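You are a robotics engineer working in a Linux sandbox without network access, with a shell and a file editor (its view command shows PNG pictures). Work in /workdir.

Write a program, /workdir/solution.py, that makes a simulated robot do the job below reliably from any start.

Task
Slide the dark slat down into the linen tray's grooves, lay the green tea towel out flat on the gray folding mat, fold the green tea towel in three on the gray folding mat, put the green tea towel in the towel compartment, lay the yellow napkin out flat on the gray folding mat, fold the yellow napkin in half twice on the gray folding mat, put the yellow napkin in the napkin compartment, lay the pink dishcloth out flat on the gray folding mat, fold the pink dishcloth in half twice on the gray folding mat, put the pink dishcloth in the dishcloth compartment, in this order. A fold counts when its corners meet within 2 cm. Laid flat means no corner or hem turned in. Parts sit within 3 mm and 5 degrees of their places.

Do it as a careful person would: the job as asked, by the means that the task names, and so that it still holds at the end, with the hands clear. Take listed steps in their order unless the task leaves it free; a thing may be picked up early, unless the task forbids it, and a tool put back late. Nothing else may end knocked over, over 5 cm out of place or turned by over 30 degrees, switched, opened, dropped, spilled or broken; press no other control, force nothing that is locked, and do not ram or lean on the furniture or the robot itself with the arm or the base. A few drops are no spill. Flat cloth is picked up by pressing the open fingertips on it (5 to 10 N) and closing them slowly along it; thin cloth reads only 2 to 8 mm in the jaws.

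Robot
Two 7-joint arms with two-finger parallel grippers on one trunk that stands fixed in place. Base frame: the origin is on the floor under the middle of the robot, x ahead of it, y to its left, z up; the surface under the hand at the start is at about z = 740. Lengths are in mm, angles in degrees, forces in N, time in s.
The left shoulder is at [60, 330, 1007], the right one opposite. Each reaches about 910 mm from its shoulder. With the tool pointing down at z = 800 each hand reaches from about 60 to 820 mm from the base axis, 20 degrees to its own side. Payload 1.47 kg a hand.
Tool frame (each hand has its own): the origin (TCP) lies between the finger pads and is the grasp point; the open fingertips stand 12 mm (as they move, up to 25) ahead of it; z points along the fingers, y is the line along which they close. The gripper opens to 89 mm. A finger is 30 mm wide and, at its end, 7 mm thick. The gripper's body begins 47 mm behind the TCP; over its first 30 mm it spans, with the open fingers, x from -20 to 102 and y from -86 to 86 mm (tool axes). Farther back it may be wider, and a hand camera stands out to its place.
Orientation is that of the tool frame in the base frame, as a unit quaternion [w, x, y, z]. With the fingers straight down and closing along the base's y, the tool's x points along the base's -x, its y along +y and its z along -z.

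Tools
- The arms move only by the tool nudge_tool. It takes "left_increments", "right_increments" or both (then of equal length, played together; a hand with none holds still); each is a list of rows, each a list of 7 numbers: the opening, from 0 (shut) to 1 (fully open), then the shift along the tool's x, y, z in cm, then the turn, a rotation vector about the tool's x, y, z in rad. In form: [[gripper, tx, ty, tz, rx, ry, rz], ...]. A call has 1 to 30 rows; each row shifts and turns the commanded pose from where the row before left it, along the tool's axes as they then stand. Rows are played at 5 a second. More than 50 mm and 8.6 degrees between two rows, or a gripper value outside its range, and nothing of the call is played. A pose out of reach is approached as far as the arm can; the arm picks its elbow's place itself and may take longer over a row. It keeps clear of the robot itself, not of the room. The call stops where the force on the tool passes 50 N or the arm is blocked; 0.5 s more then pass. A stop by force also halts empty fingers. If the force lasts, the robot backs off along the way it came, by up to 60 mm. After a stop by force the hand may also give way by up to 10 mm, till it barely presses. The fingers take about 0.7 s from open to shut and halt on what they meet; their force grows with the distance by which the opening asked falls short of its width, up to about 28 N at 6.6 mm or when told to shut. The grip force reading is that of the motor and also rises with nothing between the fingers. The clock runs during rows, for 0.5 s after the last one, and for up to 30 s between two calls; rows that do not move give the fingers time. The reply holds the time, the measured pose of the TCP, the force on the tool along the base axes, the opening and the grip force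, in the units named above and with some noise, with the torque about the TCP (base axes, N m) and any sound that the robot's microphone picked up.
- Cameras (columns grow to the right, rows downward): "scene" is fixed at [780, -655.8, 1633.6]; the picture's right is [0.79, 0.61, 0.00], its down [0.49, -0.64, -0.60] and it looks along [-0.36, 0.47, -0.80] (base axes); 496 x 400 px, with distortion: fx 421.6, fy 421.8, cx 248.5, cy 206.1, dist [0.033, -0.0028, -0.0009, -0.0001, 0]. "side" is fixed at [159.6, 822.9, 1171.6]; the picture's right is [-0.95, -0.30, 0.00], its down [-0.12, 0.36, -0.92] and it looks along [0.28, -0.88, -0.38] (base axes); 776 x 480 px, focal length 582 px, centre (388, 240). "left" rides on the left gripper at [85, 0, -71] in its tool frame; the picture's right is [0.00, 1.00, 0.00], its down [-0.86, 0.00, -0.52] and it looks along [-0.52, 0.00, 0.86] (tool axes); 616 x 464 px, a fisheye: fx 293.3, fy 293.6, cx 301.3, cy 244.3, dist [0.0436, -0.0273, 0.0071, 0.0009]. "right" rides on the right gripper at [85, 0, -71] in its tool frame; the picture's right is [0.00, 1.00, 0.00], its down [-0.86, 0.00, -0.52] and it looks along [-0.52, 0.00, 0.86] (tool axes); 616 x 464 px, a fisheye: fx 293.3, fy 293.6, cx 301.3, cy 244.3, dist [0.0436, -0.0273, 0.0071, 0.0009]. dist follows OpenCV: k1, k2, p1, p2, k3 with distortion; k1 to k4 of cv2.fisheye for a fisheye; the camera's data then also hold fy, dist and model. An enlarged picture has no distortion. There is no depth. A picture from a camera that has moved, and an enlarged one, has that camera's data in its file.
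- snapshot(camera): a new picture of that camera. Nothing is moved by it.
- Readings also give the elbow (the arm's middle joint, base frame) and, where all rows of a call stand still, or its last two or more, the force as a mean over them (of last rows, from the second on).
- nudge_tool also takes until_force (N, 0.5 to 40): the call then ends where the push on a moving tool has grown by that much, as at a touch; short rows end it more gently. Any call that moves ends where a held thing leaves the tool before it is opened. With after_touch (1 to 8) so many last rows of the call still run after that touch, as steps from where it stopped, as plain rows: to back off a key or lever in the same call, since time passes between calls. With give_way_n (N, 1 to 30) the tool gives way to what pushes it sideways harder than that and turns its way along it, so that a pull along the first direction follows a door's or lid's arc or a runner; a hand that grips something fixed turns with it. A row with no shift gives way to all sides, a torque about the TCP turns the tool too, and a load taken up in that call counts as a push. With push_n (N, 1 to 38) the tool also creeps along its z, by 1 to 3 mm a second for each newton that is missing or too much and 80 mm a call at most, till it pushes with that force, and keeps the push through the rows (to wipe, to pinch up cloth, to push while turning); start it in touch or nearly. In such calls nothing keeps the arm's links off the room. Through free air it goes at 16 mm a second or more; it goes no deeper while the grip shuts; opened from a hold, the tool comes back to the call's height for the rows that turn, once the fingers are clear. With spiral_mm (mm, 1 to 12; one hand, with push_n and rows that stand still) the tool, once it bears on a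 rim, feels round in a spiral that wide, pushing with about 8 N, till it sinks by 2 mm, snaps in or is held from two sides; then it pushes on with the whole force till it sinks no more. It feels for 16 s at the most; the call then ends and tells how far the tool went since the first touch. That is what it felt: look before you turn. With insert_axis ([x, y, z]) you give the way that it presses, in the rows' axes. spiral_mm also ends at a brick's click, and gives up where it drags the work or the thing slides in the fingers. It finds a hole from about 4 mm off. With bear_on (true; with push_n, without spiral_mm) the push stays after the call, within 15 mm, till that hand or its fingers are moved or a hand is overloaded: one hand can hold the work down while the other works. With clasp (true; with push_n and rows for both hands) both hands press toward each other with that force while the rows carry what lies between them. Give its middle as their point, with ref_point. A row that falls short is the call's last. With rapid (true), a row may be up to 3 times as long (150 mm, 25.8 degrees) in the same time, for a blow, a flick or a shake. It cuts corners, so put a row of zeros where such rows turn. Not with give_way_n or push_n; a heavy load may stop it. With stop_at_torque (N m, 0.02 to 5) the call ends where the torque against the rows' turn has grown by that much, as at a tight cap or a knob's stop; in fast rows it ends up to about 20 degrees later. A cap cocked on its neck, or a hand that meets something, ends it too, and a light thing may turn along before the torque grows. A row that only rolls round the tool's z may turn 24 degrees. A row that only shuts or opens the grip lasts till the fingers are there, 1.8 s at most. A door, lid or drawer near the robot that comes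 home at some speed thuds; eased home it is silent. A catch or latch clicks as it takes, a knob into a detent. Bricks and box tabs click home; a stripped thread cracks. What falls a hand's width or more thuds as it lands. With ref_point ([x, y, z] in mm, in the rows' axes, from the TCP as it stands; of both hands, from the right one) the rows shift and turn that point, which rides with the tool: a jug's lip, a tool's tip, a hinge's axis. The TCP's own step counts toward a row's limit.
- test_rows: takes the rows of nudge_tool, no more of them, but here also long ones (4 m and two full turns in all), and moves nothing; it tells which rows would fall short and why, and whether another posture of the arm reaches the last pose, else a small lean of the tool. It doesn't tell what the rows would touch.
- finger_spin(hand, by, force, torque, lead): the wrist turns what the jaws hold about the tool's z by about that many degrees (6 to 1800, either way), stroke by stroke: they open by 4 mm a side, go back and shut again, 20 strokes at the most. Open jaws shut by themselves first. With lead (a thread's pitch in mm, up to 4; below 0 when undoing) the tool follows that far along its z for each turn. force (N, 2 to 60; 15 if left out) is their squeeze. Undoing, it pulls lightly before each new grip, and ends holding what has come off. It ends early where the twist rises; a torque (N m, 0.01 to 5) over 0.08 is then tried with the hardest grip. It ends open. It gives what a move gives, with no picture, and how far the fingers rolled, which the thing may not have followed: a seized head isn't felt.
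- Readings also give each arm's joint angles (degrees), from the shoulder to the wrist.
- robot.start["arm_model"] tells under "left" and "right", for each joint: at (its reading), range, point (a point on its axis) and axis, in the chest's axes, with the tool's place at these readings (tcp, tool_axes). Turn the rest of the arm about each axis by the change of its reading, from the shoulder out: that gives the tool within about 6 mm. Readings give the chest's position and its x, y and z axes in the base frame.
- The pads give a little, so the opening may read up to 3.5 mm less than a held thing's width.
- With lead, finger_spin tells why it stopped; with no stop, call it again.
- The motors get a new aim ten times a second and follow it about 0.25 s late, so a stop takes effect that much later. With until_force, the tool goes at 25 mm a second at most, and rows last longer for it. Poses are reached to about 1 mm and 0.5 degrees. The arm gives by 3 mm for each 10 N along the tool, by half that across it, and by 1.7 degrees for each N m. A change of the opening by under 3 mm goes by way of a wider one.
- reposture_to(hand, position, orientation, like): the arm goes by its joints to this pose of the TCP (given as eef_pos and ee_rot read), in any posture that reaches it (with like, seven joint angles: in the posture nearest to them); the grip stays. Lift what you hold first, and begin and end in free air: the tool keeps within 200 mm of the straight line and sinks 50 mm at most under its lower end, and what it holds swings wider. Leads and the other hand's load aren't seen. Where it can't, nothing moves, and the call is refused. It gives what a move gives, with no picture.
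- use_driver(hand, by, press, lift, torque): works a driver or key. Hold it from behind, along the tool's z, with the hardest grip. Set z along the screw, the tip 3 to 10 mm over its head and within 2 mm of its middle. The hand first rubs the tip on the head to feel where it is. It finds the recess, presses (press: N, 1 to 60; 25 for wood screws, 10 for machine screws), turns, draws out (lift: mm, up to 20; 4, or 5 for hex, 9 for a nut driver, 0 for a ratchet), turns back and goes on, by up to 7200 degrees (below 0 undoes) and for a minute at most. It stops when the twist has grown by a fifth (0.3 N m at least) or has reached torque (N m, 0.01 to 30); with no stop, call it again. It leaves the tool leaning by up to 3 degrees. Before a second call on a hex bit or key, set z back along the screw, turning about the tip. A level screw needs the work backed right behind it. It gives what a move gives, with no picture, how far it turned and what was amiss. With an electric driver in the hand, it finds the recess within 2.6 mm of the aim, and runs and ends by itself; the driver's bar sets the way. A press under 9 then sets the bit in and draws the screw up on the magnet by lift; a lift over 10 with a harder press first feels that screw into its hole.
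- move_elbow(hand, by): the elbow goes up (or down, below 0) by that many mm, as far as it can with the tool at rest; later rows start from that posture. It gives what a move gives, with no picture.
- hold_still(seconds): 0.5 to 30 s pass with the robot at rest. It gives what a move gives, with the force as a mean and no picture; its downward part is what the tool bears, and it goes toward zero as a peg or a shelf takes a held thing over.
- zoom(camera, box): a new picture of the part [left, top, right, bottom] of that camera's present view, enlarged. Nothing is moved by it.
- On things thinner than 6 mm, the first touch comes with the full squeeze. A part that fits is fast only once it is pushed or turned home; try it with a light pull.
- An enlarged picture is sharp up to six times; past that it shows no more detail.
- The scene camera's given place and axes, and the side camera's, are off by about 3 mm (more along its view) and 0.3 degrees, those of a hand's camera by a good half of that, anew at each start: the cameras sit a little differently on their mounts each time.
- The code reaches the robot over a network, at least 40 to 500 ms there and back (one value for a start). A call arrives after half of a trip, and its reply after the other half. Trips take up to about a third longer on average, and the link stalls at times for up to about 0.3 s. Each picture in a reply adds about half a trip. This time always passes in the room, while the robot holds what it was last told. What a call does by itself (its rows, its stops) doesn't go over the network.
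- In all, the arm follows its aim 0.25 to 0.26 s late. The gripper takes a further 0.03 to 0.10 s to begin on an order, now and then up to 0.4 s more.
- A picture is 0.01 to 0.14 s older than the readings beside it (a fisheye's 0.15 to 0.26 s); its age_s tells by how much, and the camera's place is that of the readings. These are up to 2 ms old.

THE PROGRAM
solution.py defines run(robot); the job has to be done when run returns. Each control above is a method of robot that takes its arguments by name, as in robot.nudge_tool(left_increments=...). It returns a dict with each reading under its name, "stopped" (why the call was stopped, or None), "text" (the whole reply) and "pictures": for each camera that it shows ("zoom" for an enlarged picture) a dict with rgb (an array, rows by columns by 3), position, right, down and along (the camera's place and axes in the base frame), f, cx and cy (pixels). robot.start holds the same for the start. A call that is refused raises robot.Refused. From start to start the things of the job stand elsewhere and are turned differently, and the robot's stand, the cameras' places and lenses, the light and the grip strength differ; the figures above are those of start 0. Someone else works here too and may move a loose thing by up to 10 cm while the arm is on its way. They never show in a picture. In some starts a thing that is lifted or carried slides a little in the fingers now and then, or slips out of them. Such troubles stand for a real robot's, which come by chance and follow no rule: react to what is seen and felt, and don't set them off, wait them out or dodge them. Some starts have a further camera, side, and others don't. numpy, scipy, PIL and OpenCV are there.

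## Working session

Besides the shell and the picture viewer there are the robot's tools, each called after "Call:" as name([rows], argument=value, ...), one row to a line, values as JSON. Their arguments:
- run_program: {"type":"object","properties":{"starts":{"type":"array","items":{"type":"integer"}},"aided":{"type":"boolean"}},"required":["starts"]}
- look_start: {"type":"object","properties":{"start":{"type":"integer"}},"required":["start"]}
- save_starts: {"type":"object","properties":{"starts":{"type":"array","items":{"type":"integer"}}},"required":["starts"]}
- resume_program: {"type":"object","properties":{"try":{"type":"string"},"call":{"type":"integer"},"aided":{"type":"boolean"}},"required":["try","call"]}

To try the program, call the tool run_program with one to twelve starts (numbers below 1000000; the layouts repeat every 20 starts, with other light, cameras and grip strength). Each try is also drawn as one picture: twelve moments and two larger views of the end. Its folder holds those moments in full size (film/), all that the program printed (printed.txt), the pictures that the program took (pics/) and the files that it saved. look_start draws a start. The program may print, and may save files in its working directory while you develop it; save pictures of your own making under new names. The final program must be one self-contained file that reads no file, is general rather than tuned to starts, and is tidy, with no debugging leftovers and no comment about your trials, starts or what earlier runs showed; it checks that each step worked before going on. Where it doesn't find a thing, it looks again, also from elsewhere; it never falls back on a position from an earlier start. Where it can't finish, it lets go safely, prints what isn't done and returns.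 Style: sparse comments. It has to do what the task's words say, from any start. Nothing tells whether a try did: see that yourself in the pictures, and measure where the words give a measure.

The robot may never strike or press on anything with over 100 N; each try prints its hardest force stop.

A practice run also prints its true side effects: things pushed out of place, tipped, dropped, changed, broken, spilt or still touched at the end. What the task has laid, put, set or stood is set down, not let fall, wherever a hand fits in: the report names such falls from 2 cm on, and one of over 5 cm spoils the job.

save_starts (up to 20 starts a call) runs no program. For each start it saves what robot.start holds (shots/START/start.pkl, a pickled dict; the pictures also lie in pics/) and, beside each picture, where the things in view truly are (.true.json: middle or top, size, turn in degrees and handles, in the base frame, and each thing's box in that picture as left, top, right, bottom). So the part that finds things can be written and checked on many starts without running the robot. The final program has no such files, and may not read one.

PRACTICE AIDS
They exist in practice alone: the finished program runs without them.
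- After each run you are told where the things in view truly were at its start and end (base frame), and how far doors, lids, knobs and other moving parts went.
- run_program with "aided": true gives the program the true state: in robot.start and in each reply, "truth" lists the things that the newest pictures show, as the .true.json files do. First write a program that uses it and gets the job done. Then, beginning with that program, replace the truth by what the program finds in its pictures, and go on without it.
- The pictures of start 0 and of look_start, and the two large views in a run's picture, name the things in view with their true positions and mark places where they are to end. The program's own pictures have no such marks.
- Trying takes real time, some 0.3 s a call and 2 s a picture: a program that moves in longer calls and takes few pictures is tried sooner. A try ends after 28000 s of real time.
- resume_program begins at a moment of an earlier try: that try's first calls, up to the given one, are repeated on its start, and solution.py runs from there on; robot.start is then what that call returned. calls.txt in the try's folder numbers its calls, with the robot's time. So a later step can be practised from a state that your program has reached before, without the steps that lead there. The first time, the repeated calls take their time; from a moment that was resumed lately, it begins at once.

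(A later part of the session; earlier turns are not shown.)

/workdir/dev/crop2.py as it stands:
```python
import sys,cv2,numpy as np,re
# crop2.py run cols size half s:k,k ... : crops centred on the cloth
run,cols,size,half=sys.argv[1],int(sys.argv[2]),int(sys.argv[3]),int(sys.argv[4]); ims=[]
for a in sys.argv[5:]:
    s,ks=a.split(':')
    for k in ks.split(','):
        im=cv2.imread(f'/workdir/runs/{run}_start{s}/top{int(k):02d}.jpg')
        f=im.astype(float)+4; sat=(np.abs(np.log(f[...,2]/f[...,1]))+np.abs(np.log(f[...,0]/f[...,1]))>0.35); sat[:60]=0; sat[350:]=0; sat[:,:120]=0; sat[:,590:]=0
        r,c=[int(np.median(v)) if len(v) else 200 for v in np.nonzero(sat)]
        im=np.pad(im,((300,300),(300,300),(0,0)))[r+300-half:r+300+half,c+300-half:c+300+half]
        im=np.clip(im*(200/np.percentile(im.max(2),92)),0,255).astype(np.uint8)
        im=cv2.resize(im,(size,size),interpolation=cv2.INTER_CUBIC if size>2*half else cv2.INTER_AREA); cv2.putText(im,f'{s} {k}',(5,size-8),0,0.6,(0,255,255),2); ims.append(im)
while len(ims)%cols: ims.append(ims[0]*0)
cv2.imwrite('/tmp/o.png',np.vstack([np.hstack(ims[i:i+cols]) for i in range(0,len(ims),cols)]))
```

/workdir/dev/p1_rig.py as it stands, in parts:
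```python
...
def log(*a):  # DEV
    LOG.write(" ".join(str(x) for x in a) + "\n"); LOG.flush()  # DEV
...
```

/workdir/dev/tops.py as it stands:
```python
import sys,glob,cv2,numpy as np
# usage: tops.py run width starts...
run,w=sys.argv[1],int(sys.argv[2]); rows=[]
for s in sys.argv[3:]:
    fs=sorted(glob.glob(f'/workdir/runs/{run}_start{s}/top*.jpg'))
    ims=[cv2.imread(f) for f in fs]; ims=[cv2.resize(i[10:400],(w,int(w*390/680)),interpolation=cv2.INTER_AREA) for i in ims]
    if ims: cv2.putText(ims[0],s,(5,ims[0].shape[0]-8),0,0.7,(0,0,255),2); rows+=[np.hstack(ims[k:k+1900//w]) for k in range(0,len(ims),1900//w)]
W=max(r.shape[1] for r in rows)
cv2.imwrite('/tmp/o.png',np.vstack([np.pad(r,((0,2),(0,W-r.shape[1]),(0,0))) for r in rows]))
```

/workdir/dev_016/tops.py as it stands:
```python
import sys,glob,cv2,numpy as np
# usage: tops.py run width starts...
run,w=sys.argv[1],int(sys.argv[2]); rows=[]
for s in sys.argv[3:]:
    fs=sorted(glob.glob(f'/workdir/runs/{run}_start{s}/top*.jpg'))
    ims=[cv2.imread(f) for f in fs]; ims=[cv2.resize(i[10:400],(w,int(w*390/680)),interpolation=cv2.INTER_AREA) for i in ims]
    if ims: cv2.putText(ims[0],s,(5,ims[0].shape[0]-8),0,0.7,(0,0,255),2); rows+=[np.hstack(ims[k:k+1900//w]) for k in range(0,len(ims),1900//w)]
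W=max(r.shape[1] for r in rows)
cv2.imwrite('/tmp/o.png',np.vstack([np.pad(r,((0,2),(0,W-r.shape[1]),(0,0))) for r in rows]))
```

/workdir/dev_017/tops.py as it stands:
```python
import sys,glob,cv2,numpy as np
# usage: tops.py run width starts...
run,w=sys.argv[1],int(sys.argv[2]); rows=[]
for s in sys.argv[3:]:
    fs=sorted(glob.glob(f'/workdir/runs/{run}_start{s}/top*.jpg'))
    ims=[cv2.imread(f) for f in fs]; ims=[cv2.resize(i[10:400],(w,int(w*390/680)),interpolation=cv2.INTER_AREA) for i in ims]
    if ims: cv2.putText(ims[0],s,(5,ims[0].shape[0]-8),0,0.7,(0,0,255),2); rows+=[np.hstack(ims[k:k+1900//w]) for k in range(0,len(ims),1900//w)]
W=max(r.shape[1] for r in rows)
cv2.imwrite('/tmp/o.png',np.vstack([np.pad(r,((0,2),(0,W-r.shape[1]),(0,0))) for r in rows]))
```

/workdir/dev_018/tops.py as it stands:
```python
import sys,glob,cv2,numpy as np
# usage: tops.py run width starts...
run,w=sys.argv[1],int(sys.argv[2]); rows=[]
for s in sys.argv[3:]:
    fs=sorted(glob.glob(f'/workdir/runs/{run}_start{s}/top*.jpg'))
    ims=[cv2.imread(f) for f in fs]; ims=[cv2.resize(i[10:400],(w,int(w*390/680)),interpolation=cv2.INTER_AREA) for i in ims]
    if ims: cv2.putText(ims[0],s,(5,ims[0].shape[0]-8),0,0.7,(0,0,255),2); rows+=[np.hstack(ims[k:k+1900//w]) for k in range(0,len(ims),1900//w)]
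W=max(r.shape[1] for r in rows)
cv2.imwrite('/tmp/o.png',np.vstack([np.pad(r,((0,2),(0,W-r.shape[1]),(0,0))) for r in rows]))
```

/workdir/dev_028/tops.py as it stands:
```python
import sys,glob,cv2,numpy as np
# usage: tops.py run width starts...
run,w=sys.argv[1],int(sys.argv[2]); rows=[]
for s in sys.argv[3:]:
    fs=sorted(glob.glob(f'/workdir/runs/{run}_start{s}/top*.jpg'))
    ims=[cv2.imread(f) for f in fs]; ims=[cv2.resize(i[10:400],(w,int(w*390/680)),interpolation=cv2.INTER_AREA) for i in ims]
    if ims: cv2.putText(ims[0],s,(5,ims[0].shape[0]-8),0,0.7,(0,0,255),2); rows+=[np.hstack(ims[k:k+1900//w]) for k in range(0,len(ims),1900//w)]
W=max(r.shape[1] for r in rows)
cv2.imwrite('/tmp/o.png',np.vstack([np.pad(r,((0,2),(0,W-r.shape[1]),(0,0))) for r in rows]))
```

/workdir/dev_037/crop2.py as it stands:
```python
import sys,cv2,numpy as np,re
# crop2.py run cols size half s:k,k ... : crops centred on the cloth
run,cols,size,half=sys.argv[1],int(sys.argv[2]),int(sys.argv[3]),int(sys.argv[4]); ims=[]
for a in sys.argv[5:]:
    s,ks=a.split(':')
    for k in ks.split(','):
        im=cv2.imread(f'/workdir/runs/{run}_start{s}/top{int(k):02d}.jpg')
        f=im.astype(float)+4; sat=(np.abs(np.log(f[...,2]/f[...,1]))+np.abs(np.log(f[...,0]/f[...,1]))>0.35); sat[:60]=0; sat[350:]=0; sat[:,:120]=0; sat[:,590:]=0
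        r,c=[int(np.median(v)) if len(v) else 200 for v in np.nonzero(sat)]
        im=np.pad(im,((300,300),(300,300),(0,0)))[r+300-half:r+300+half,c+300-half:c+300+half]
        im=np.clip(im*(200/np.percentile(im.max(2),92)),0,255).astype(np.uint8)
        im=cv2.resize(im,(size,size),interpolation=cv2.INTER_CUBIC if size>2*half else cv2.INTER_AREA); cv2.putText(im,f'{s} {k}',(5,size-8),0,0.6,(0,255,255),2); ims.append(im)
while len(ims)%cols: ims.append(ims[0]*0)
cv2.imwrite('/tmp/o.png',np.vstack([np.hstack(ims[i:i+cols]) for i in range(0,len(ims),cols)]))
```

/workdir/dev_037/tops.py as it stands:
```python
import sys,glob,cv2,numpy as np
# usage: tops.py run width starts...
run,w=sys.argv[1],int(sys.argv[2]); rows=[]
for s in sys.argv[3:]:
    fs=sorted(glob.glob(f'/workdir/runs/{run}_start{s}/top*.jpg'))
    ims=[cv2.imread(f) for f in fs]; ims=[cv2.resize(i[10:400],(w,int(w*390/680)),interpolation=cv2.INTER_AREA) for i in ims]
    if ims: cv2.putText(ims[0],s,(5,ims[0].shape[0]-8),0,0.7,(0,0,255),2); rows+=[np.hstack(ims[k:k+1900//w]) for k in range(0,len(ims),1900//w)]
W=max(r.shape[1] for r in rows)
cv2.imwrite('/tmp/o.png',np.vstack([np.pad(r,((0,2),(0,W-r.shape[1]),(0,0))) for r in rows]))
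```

View /tmp/o.png

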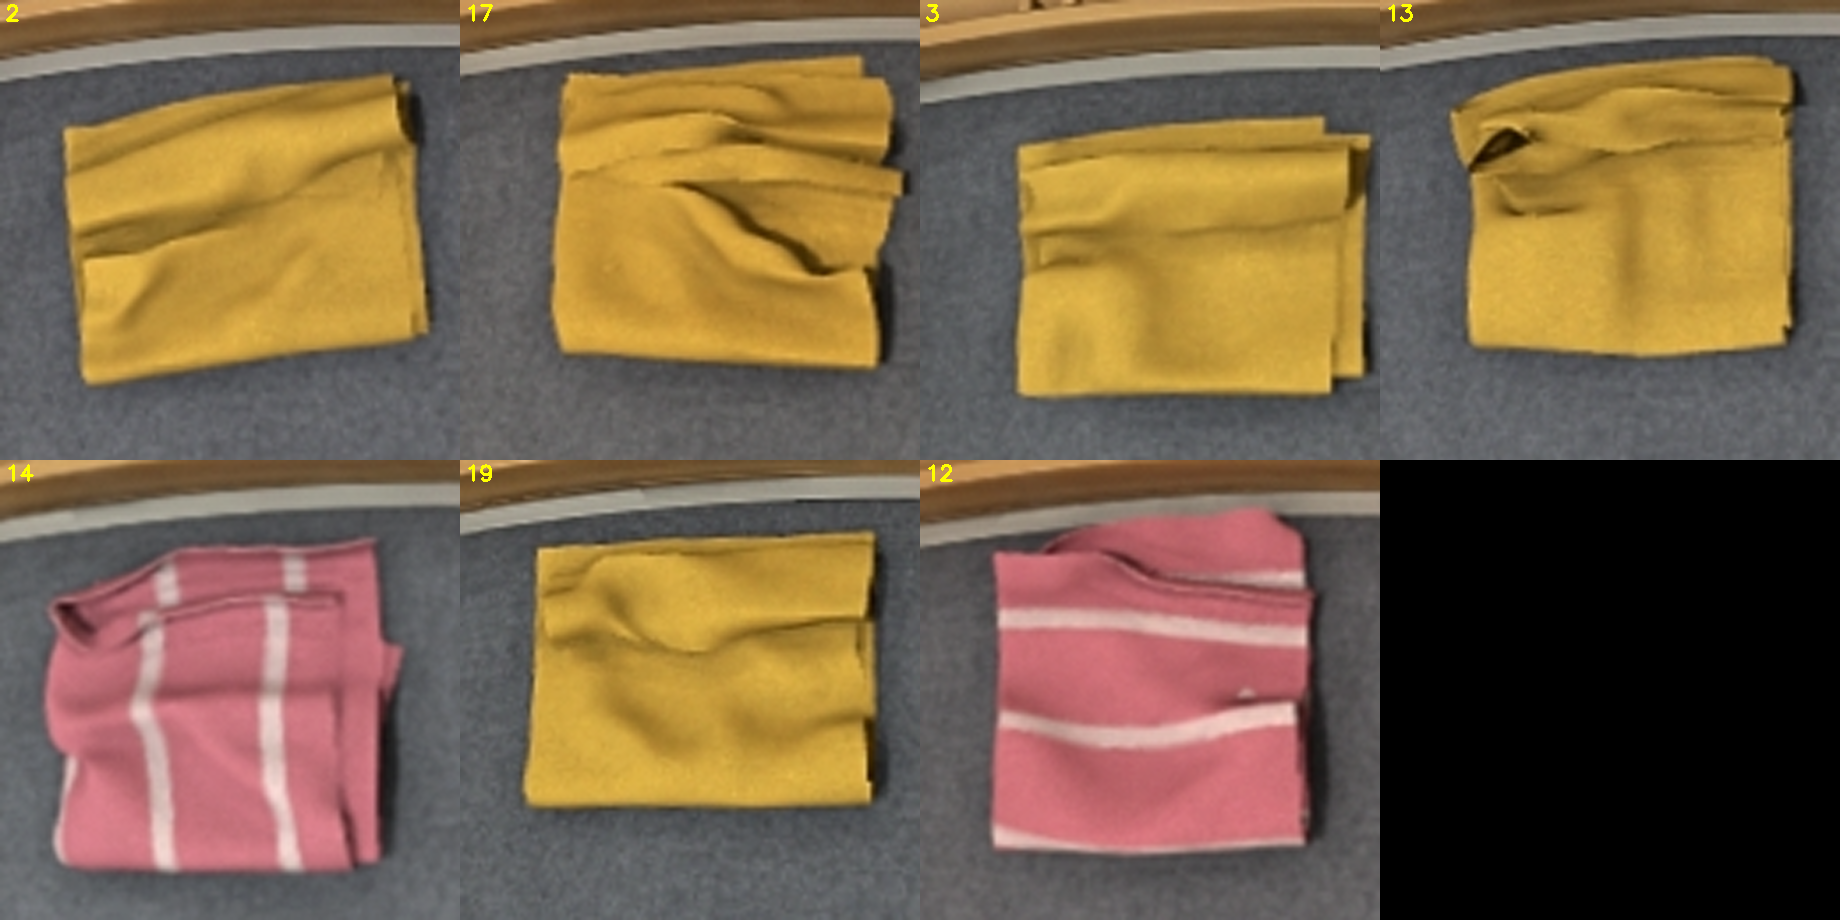

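```bash
cd /workdir; ls runs/03[5-9]_*/near*_fold.jpg runs/040_*/near*_fold.jpg; python3 - <<'E'
import cv2,numpy as np,glob
ims=[]
for f in sorted(glob.glob('runs/040_*/near*_fold.jpg')+glob.glob('runs/037_*/near*_fold.jpg')):
    im=cv2.imread(f); H,W=im.shape[:2]
    im=im[int(H*.2):int(H*.97),int(W*.33):int(W*.82)]
    im=np.clip(im*(215/np.percentile(im.max(2),95)),0,255).astype(np.uint8)
    im=cv2.resize(im,(315,495),interpolation=cv2.INTER_AREA); cv2.putText(im,f[5:].replace('_start',' ').replace('/near',' ')[:-9],(5,20),0,0.6,(0,255,255),2); ims.append(im)
print(len(ims),H,W)
while len(ims)%6: ims.append(ims[0]*0)
cv2.imwrite('/tmp/o.png',np.vstack([np.hstack(ims[i:i+6]) for i in range(0,min(len(ims),18),6)]))
E
```

```text
runs/035_start1/near12_fold.jpg
runs/035_start12/near05_fold.jpg
runs/035_start14/near07_fold.jpg
runs/035_start14/near17_fold.jpg
runs/035_start15/near13_fold.jpg
runs/035_start17/near04_fold.jpg
runs/035_start17/near09_fold.jpg
runs/035_start2/near03_fold.jpg
runs/035_start35/near06_fold.jpg
runs/035_start8/near04_fold.jpg
runs/037_start11/near05_fold.jpg
runs/037_start11/near06_fold.jpg
runs/037_start11/near07_fold.jpg
runs/037_start12/near09_fold.jpg
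runs/037_start15/near05_fold.jpg
runs/037_start15/near06_fold.jpg
runs/037_start17/near03_fold.jpg
runs/037_start19/near10_fold.jpg
runs/037_start2/near08_fold.jpg
runs/037_start2/near09_fold.jpg
runs/037_start45/near05_fold.jpg
runs/037_start45/near06_fold.jpg
runs/037_start8/near05_fold.jpg
runs/040_start12/near11_fold.jpg
runs/040_start13/near06_fold.jpg
runs/040_start14/near08_fold.jpg
runs/040_start17/near07_fold.jpg
runs/040_start19/near12_fold.jpg
runs/040_start2/near03_fold.jpg
runs/040_start3/near08_fold.jpg
runs/040_start8/near05_fold.jpg
21 616 616
```

View /tmp/o.png

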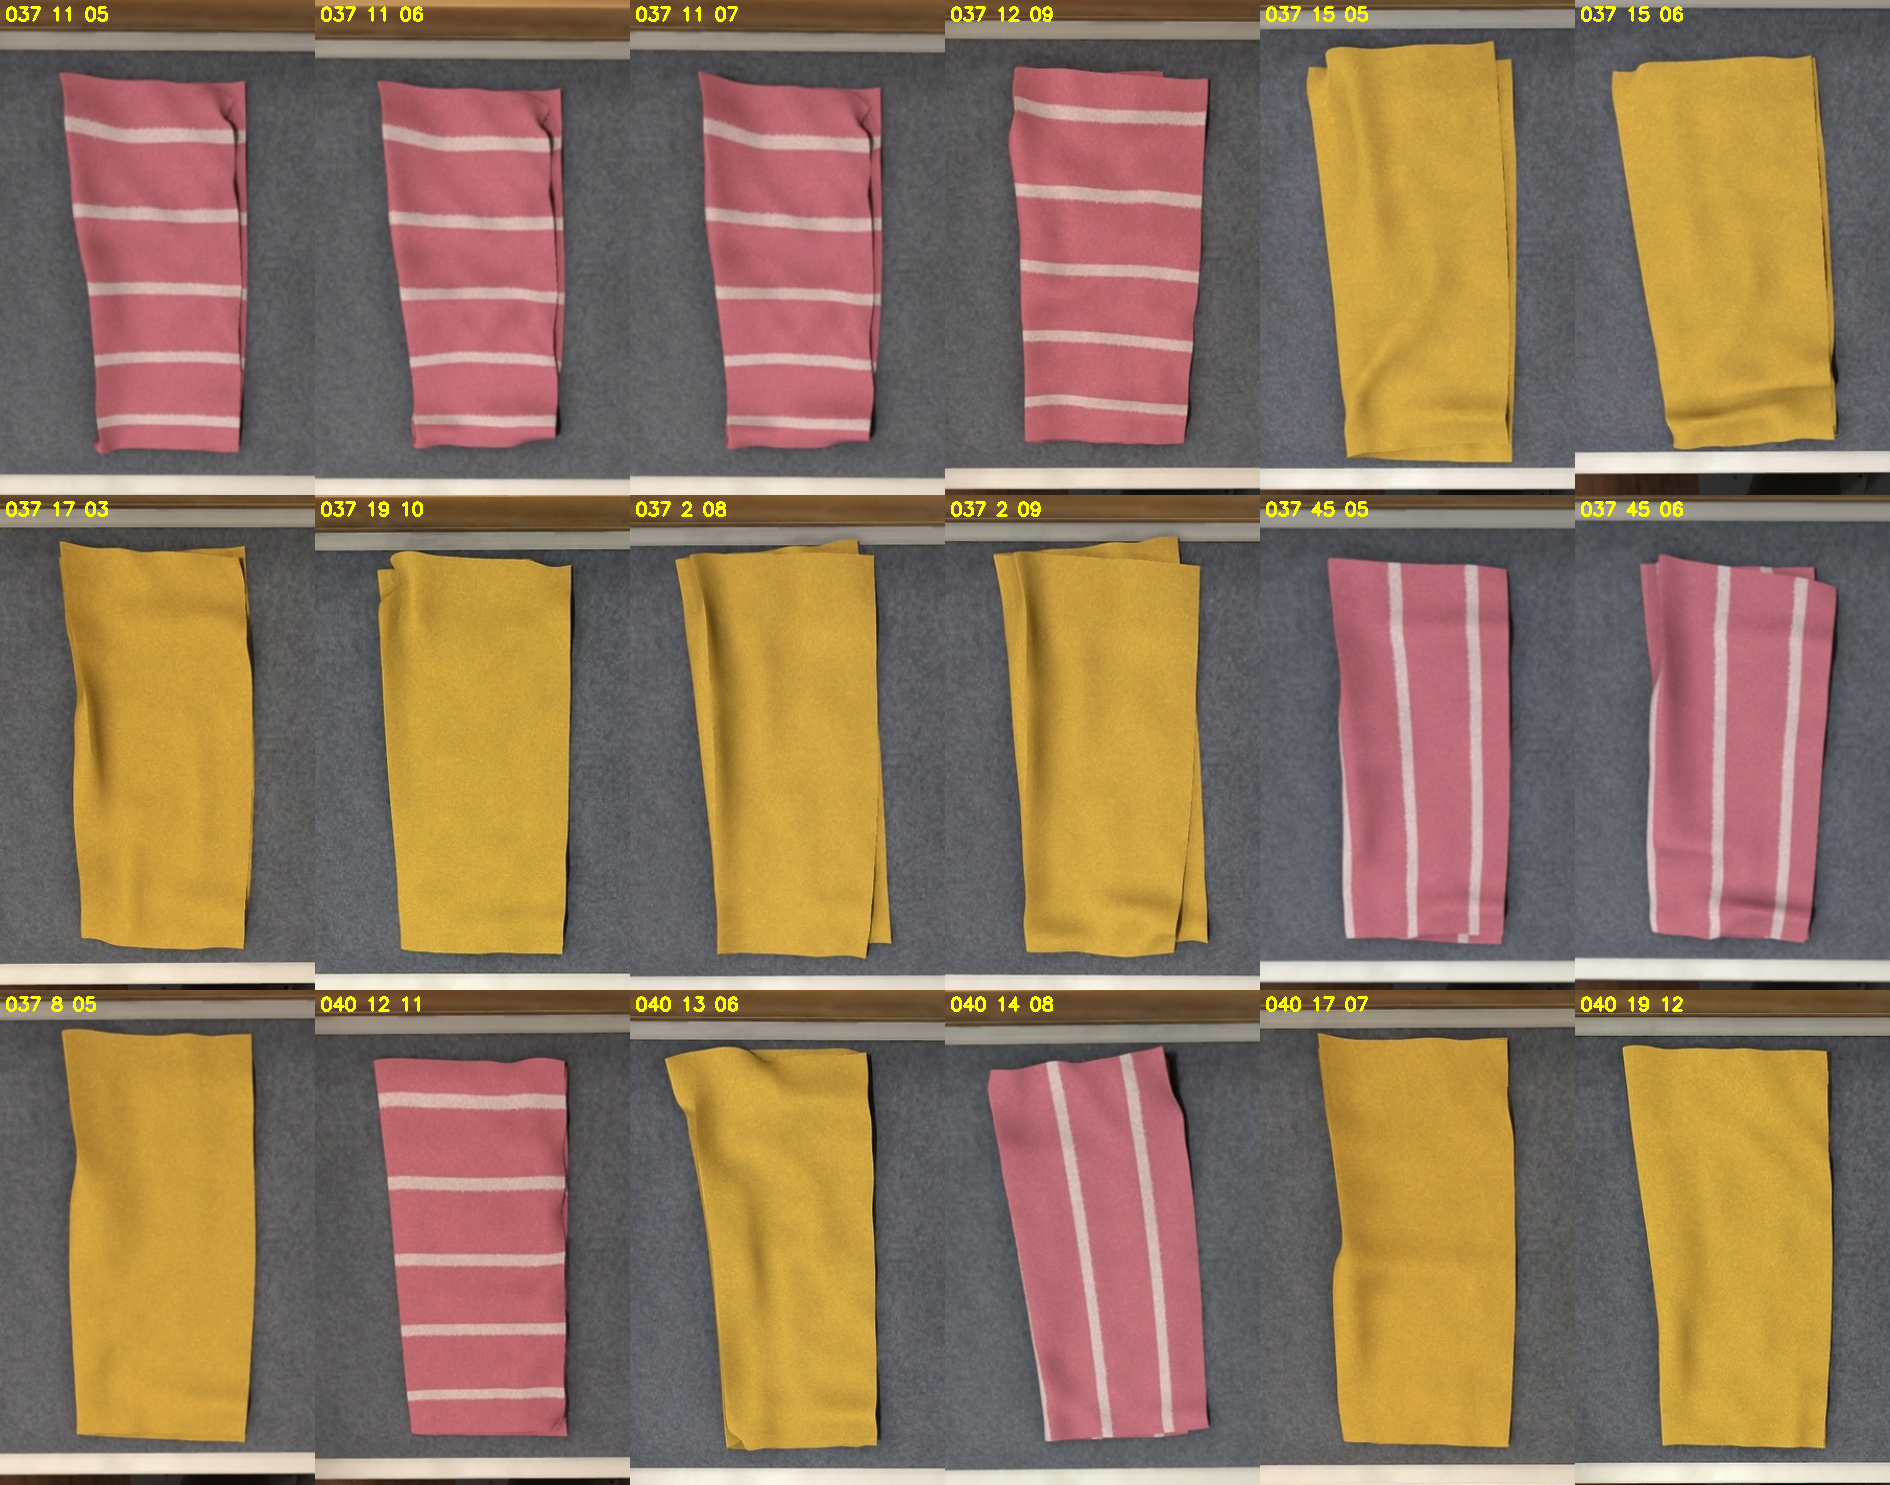

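```bash
cd /workdir; for s in 15 39 45 17; do echo == $s; grep -E "EXCESS|STATE|PINCH|PRESS|SETBACK|LOOK|SAVE" runs/040_start$s/log.txt | grep -A7 -B1 -m1 "STATE [a-z]* 0" | sed 's/np.float64//g'; done; python3 dev/tops.py 040 236 15 39 45 17 11 12 19 14 2
```

```text
== 15
LOOK yellow area 69051.0 True [263. 263. 261. 261.] misfit 7.1 [4. 3. 4. 5.] [400. -13.] yaw -1
STATE yellow 0 127
SAVE 4 crease
PRESS [('left', (5.0)), ('right', (6.6))]
PINCH [('left', 2.0), ('right', 2.2)]
LOOK yellow area 38821.0 True [141. 273. 146. 263.] misfit 10.6 [ 3.  6. 11.  4.] [405.  -7.] yaw -2
EXCESS 1 [ 1.4 10.4 11.2 15.4]
STATE yellow None 150
SAVE 5 1.6 0 hem
== 39
LOOK yellow area 68394.0 True [261. 260. 259. 263.] misfit 7.4 [3. 3. 7. 4.] [403.  -7.] yaw 0
STATE yellow 0 79
SAVE 3 crease
PRESS [('left', (5.2)), ('right', (3.2))]
PINCH [('left', 8.8), ('right', 2.4)]
LOOK yellow area 36054.0 True [133. 272. 133. 266.] misfit 15.0 [ 1. 15.  2.  4.] [409.   2.] yaw -1
EXCESS 1 [ 4.6  2.9 11.1  3. ]
STATE yellow None 99
SAVE 4 1.6 0 hem
== 45
LOOK pink area 64760.0 True [256. 256. 255. 250.] misfit 9.4 [9. 5. 4. 4.] [407.  -1.] yaw -2
STATE pink 0 142
SAVE 5 crease
PRESS [('left', (3.8)), ('right', (4.0))]
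PINCH [('left', 4.2), ('right', 3.0)]
LOOK pink area 34450.0 True [119. 266. 144. 259.] misfit 21.8 [ 2.  6. 22.  2.] [400.  -5.] yaw -5
EXCESS 1 [ 5.1 -7.9 11.5 17.3]
STATE pink None 165
SAVE 6 1.6 0 hem
== 17
LOOK yellow area 71295.0 True [267. 268. 266. 264.] misfit 6.4 [3. 2. 3. 6.] [400.  -8.] yaw -1
STATE yellow 0 59
SAVE 2 crease
PRESS [('left', (5.0)), ('right', (2.1))]
PINCH [('left', 2.3), ('right', 8.4)]
LOOK yellow area 36639.0 True [280. 135. 263. 133.] misfit 14.4 [ 5. 14.  2.  1.] [404.  -3.] yaw -3
EXCESS 1 [13.7  2.1 -2.9 -0.1]
STATE yellow None 80
SAVE 3 1.7 0 hem
```

View /tmp/o.png

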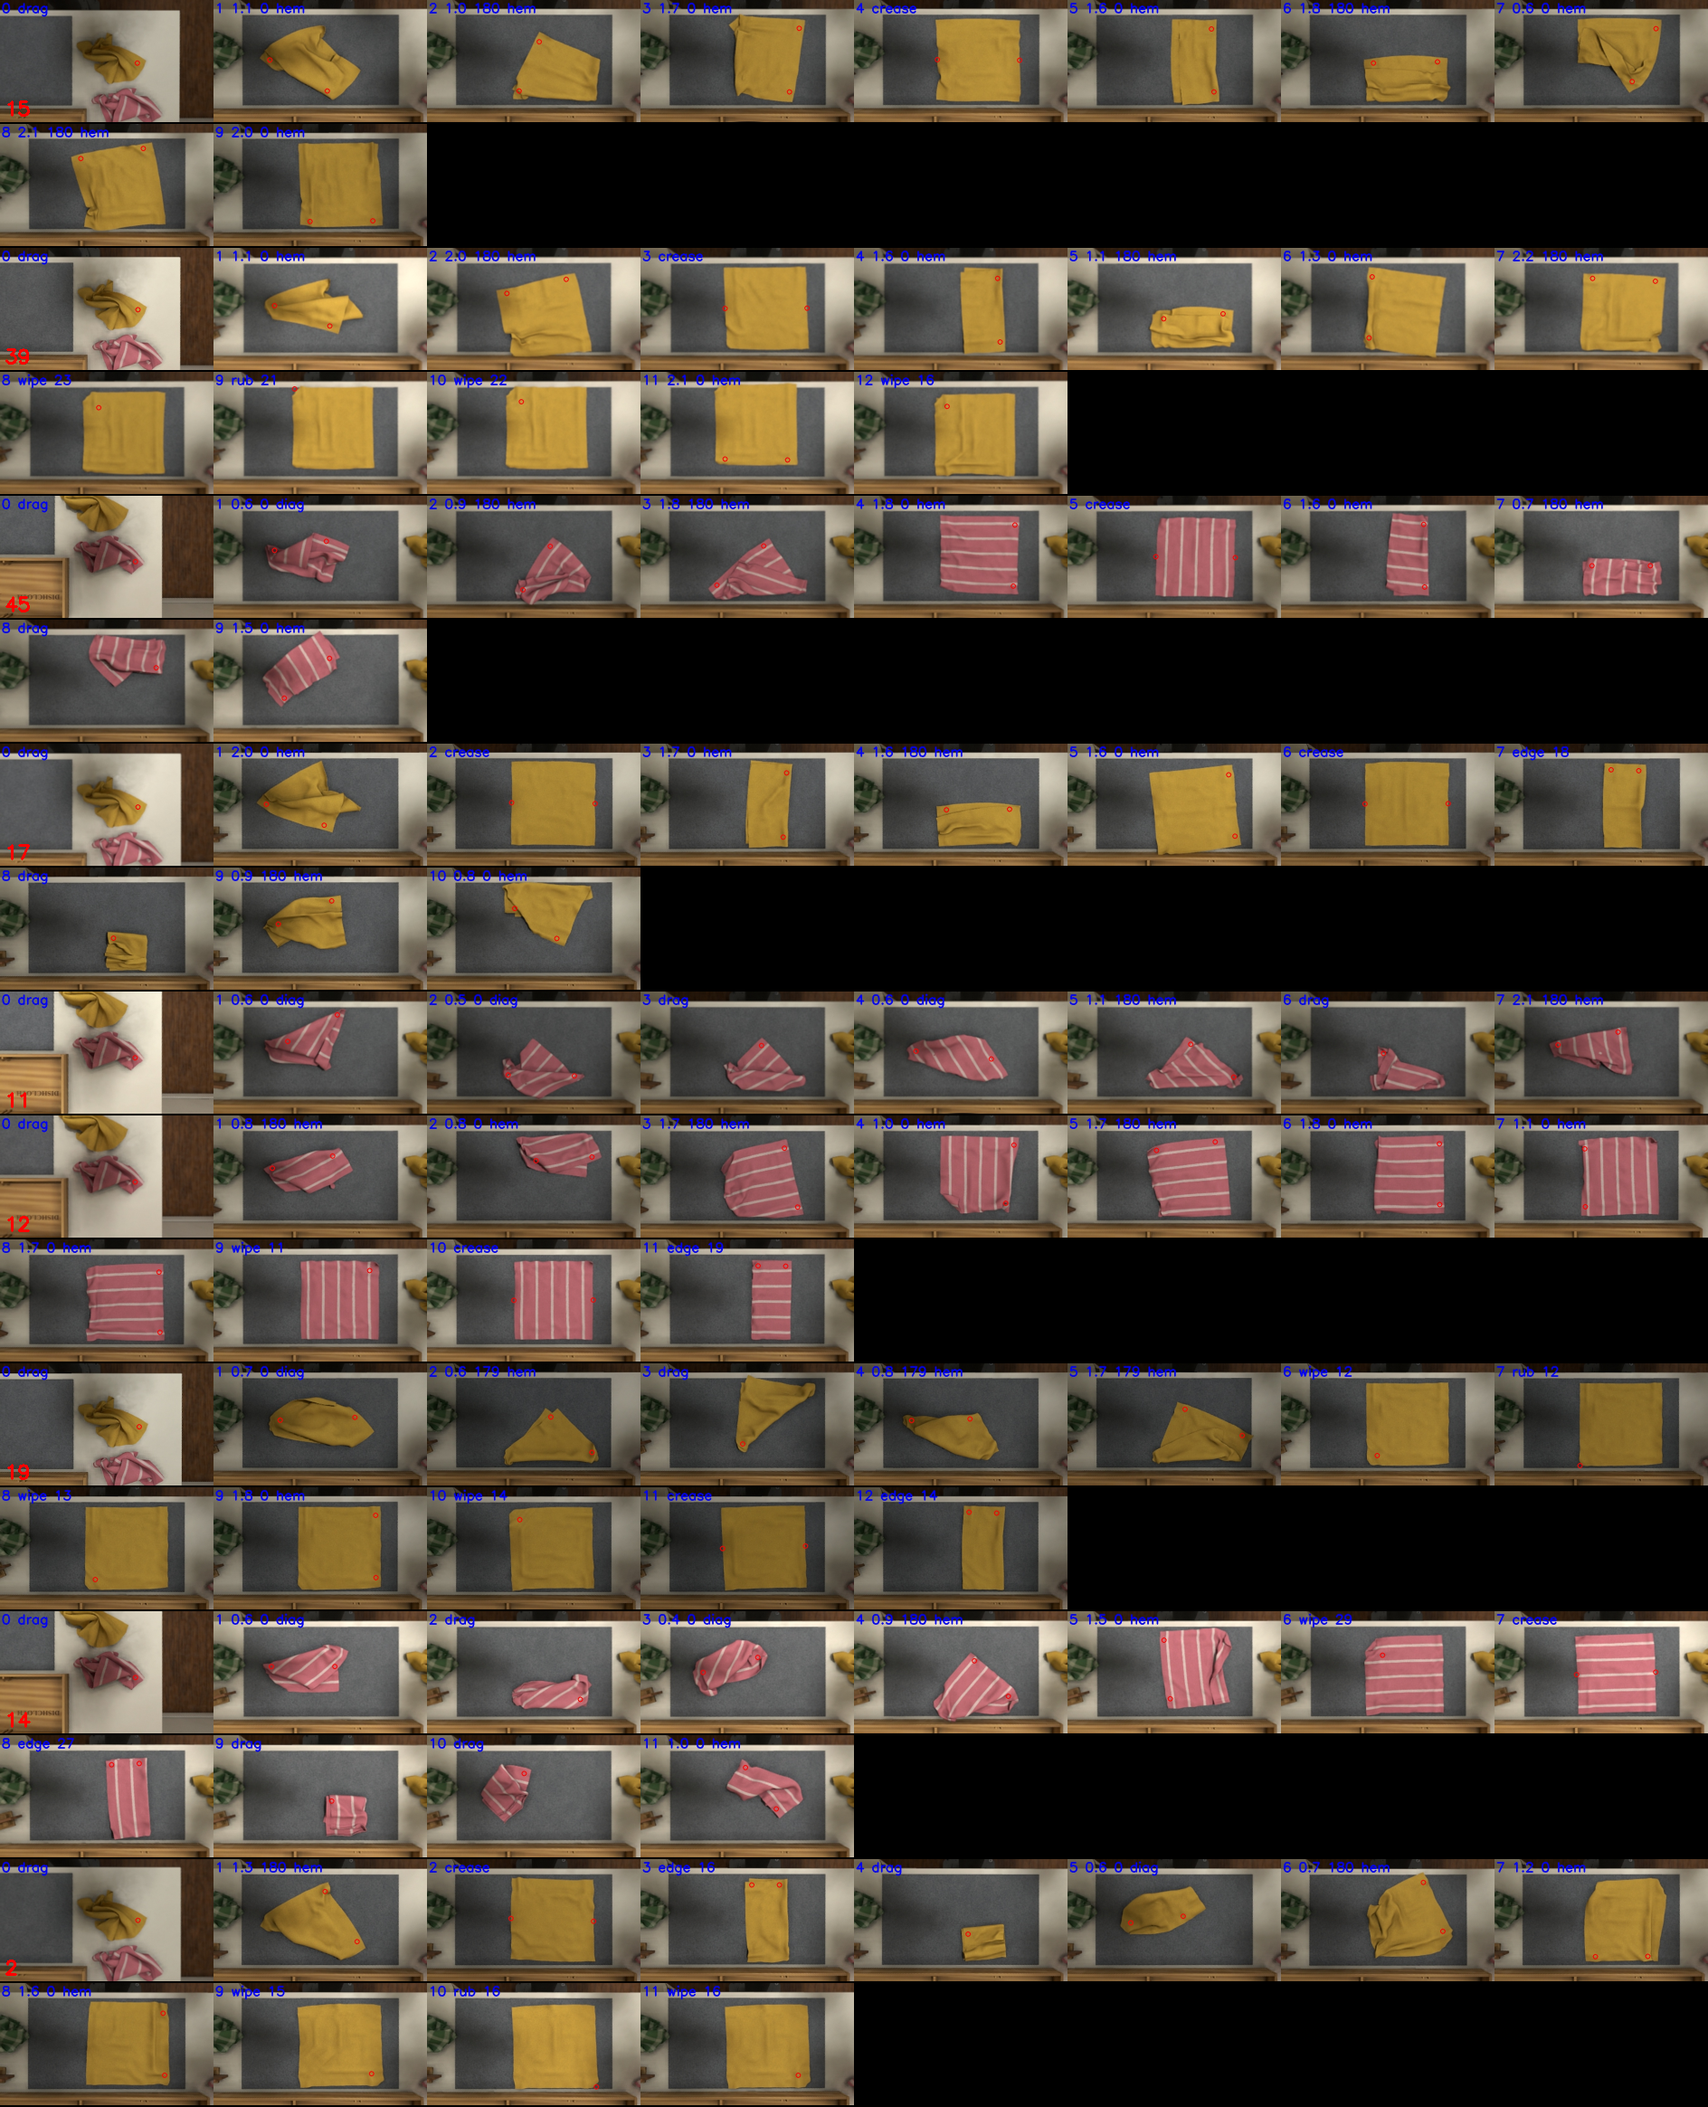

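```bash
cd /workdir; python3 dev/crop2.py 040 5 380 160 15:4,5 39:3,4 45:5,6 17:2,3 39:8,9,10,11 19:6,7,8,9 2:9,10,11 12:9
```

```text
(no output)
```

View /tmp/o.png

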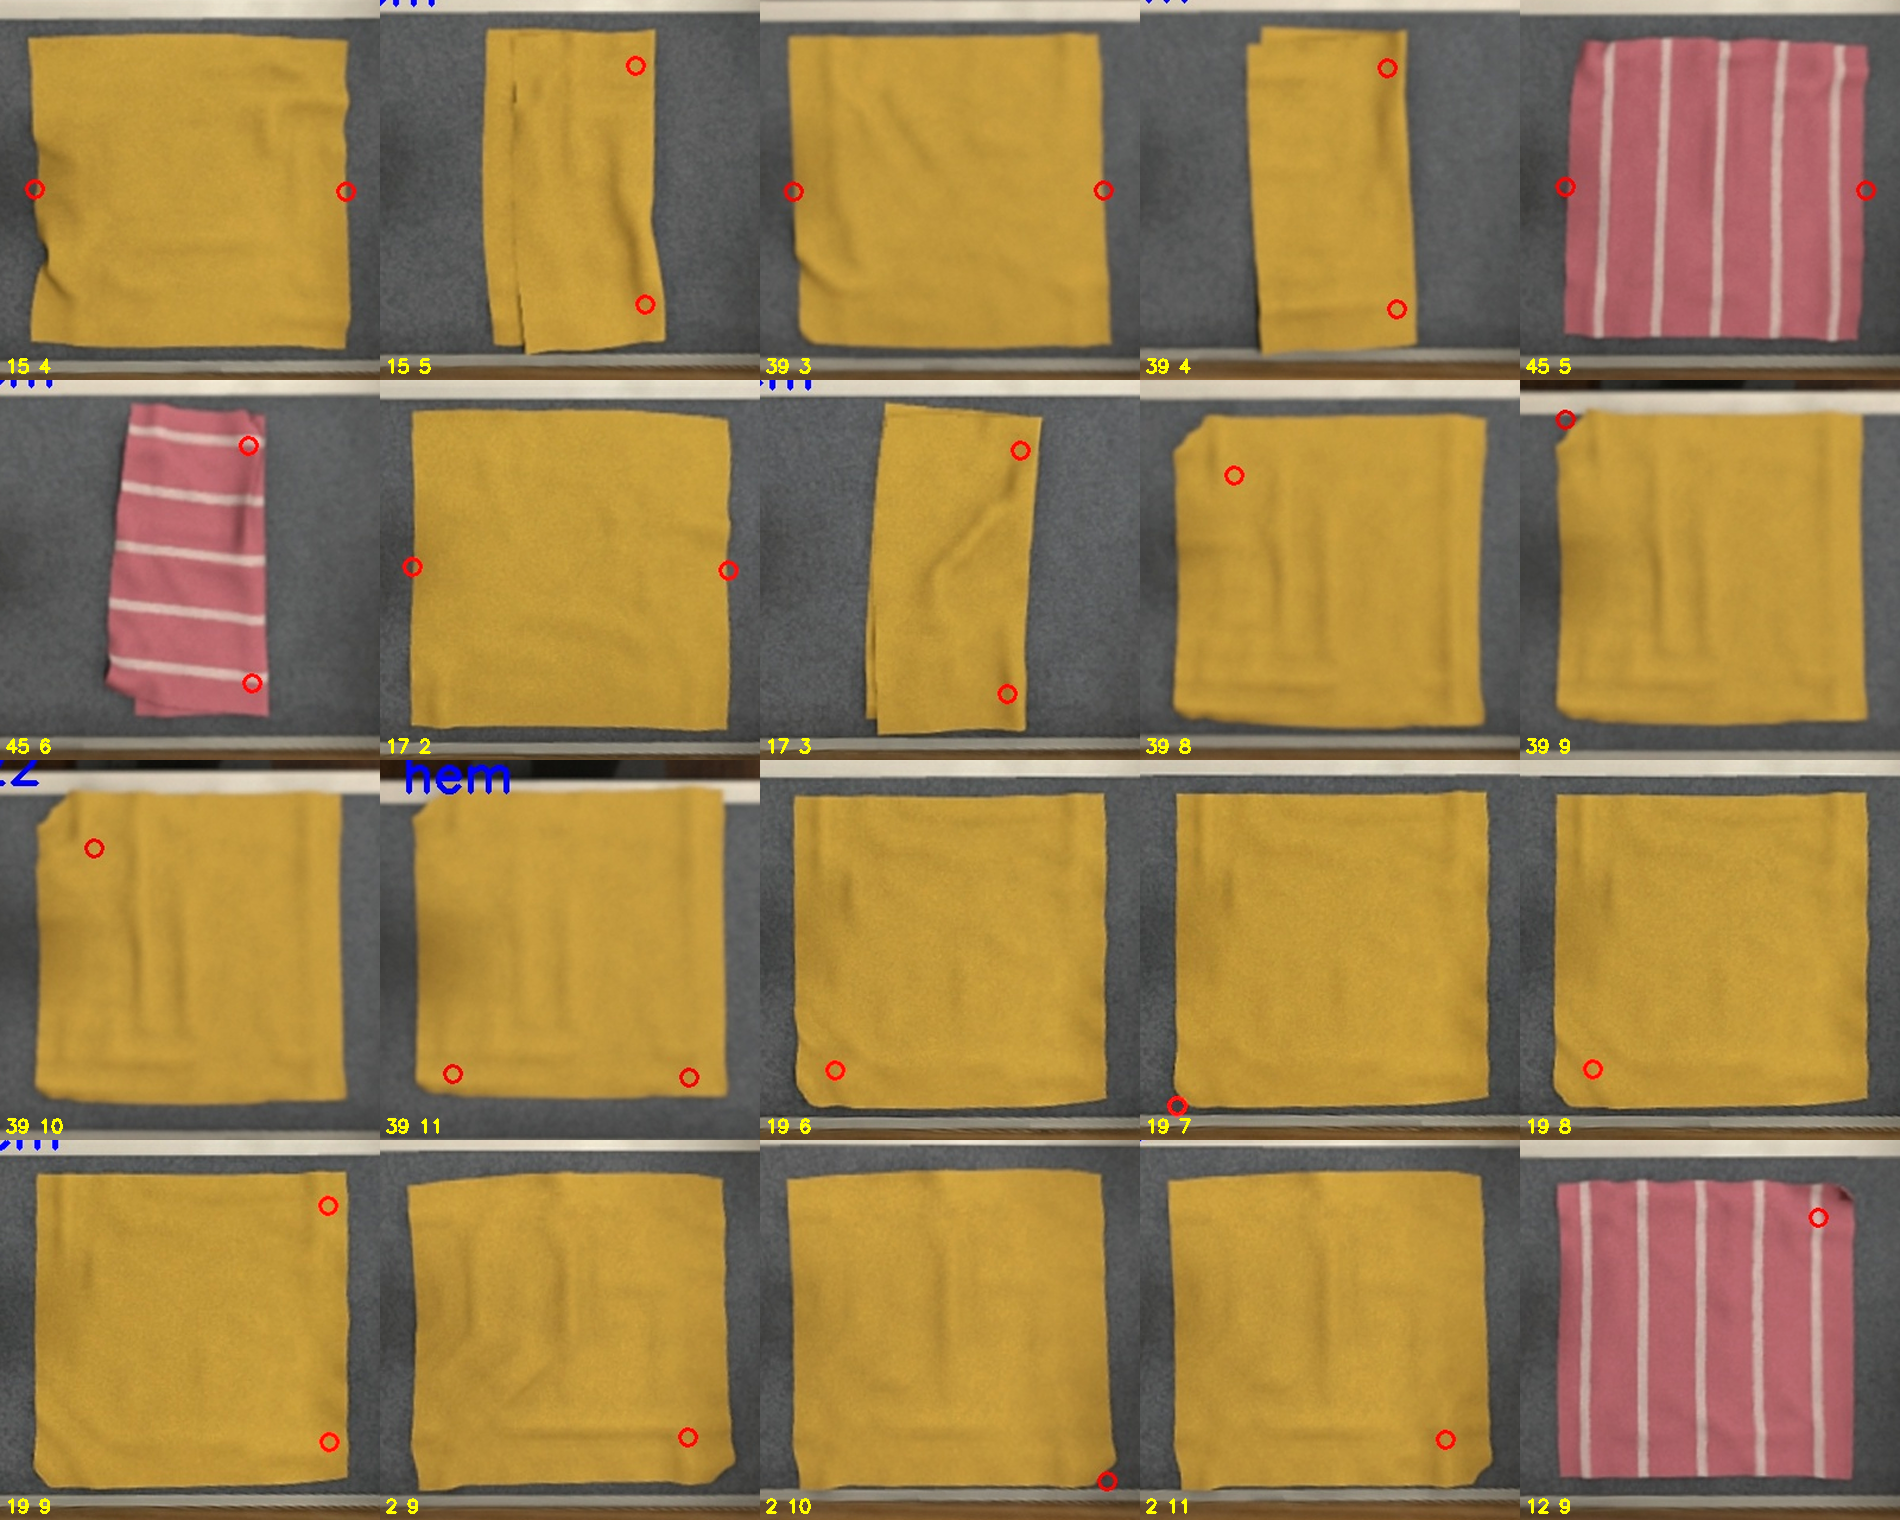

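```bash
cd /workdir; python3 - <<'E'
import cv2,numpy as np,re
ims=[]
def crop(s,k,which):
    im=cv2.imread(f'runs/040_start{s}/top{k:02d}.jpg')
    f=im.astype(float)+4; sat=(np.abs(np.log(f[...,2]/f[...,1]))+np.abs(np.log(f[...,0]/f[...,1]))>0.6)&(f[...,1]>60); sat[:30]=0; sat[352:]=0; sat[:,:150]=0; sat[:,590:]=0
    r,c=np.nonzero(sat); a,b=which; i=np.argmax(a*r+b*c); r,c=r[i]-a*15,c[i]-b*15
    im=np.pad(im,((60,60),(60,60),(0,0)))[r+60-45:r+60+45,c+60-45:c+60+45].astype(float)
    g=im[...,2]; lo,hi=np.percentile(g,[45,99]); g=np.clip((g-lo*0.7)/(hi-lo*0.7)*255,0,255).astype(np.uint8)
    g=cv2.cvtColor(cv2.resize(g,(310,310),interpolation=cv2.INTER_CUBIC),cv2.COLOR_GRAY2BGR); cv2.putText(g,f'{s} {k}',(5,300),0,0.6,(0,0,255),2); ims.append(g)
for k in (6,7,8,9): crop(19,k,(1,-1))
for k in (10,11): crop(19,k,(-1,-1))
crop(39,7,(1,1))
for k in (8,9,10,11,12): crop(39,k,(-1,-1))
crop(2,8,(1,1)); crop(2,8,(-1,1))
for k in (9,10,11): crop(2,k,(1,1))
crop(14,6,(-1,-1))
cv2.imwrite('/tmp/o.png',np.vstack([np.hstack(ims[i:i+6]) for i in range(0,18,6)]))
E
grep -E "LOOK|SAVE" runs/040_start19/log.txt | tail -16;  grep -E "LOOK|SAVE" runs/040_start39/log.txt | tail -6
```

```text
SAVE 5 1.7 179 hem
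LOOK yellow area 68863.0 True [263. 264. 260. 261.] misfit 11.3 [ 2.  2. 11.  6.] [404.  -5.] yaw 0
SAVE 6 wipe 12
LOOK yellow area 69429.0 True [262. 265. 263. 261.] misfit 9.8 [ 3.  2. 10.  6.] [405.  -5.] yaw 0
SAVE 7 rub 12
LOOK yellow area 69311.0 True [262. 265. 264. 261.] misfit 11.1 [ 2.  2. 11.  5.] [404.  -5.] yaw 0
SAVE 8 wipe 13
LOOK yellow area 69480.0 True [262. 266. 264. 260.] misfit 10.6 [ 2.  2. 11.  6.] [404.  -7.] yaw 0
SAVE 9 1.8 0 hem
LOOK yellow area 68422.0 True [265. 257. 262. 260.] misfit 12.3 [ 4. 12.  2.  1.] [404. -11.] yaw 2
SAVE 10 wipe 14
LOOK yellow area 69757.0 True [267. 263. 261. 262.] misfit 3.4 [3. 3. 1. 1.] [401. -14.] yaw 2
SAVE 11 crease
LOOK yellow area 35522.0 True [267. 133. 266. 130.] misfit 4.5 [4. 4. 1. 1.] [403.   2.] yaw -1
SAVE 12 edge 14
LOOK yellow area 14570.0 True [109. 131. 106. 136.] misfit 3.4 [3. 1. 0. 3.] [476.   5.] yaw -0
SAVE 10 wipe 22
LOOK yellow area 66601.0 True [258. 256. 258. 258.] misfit 14.4 [ 2. 14.  7.  4.] [378. -39.] yaw -0
SAVE 11 2.1 0 hem
LOOK yellow area 65213.0 True [253. 252. 254. 261.] misfit 14.0 [ 4. 14.  2.  2.] [409. -22.] yaw 1
SAVE 12 wipe 16
LOOK yellow area 66896.0 True [254. 260. 262. 256.] misfit 14.5 [14.  3.  2.  3.] [409. -26.] yaw -1
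```

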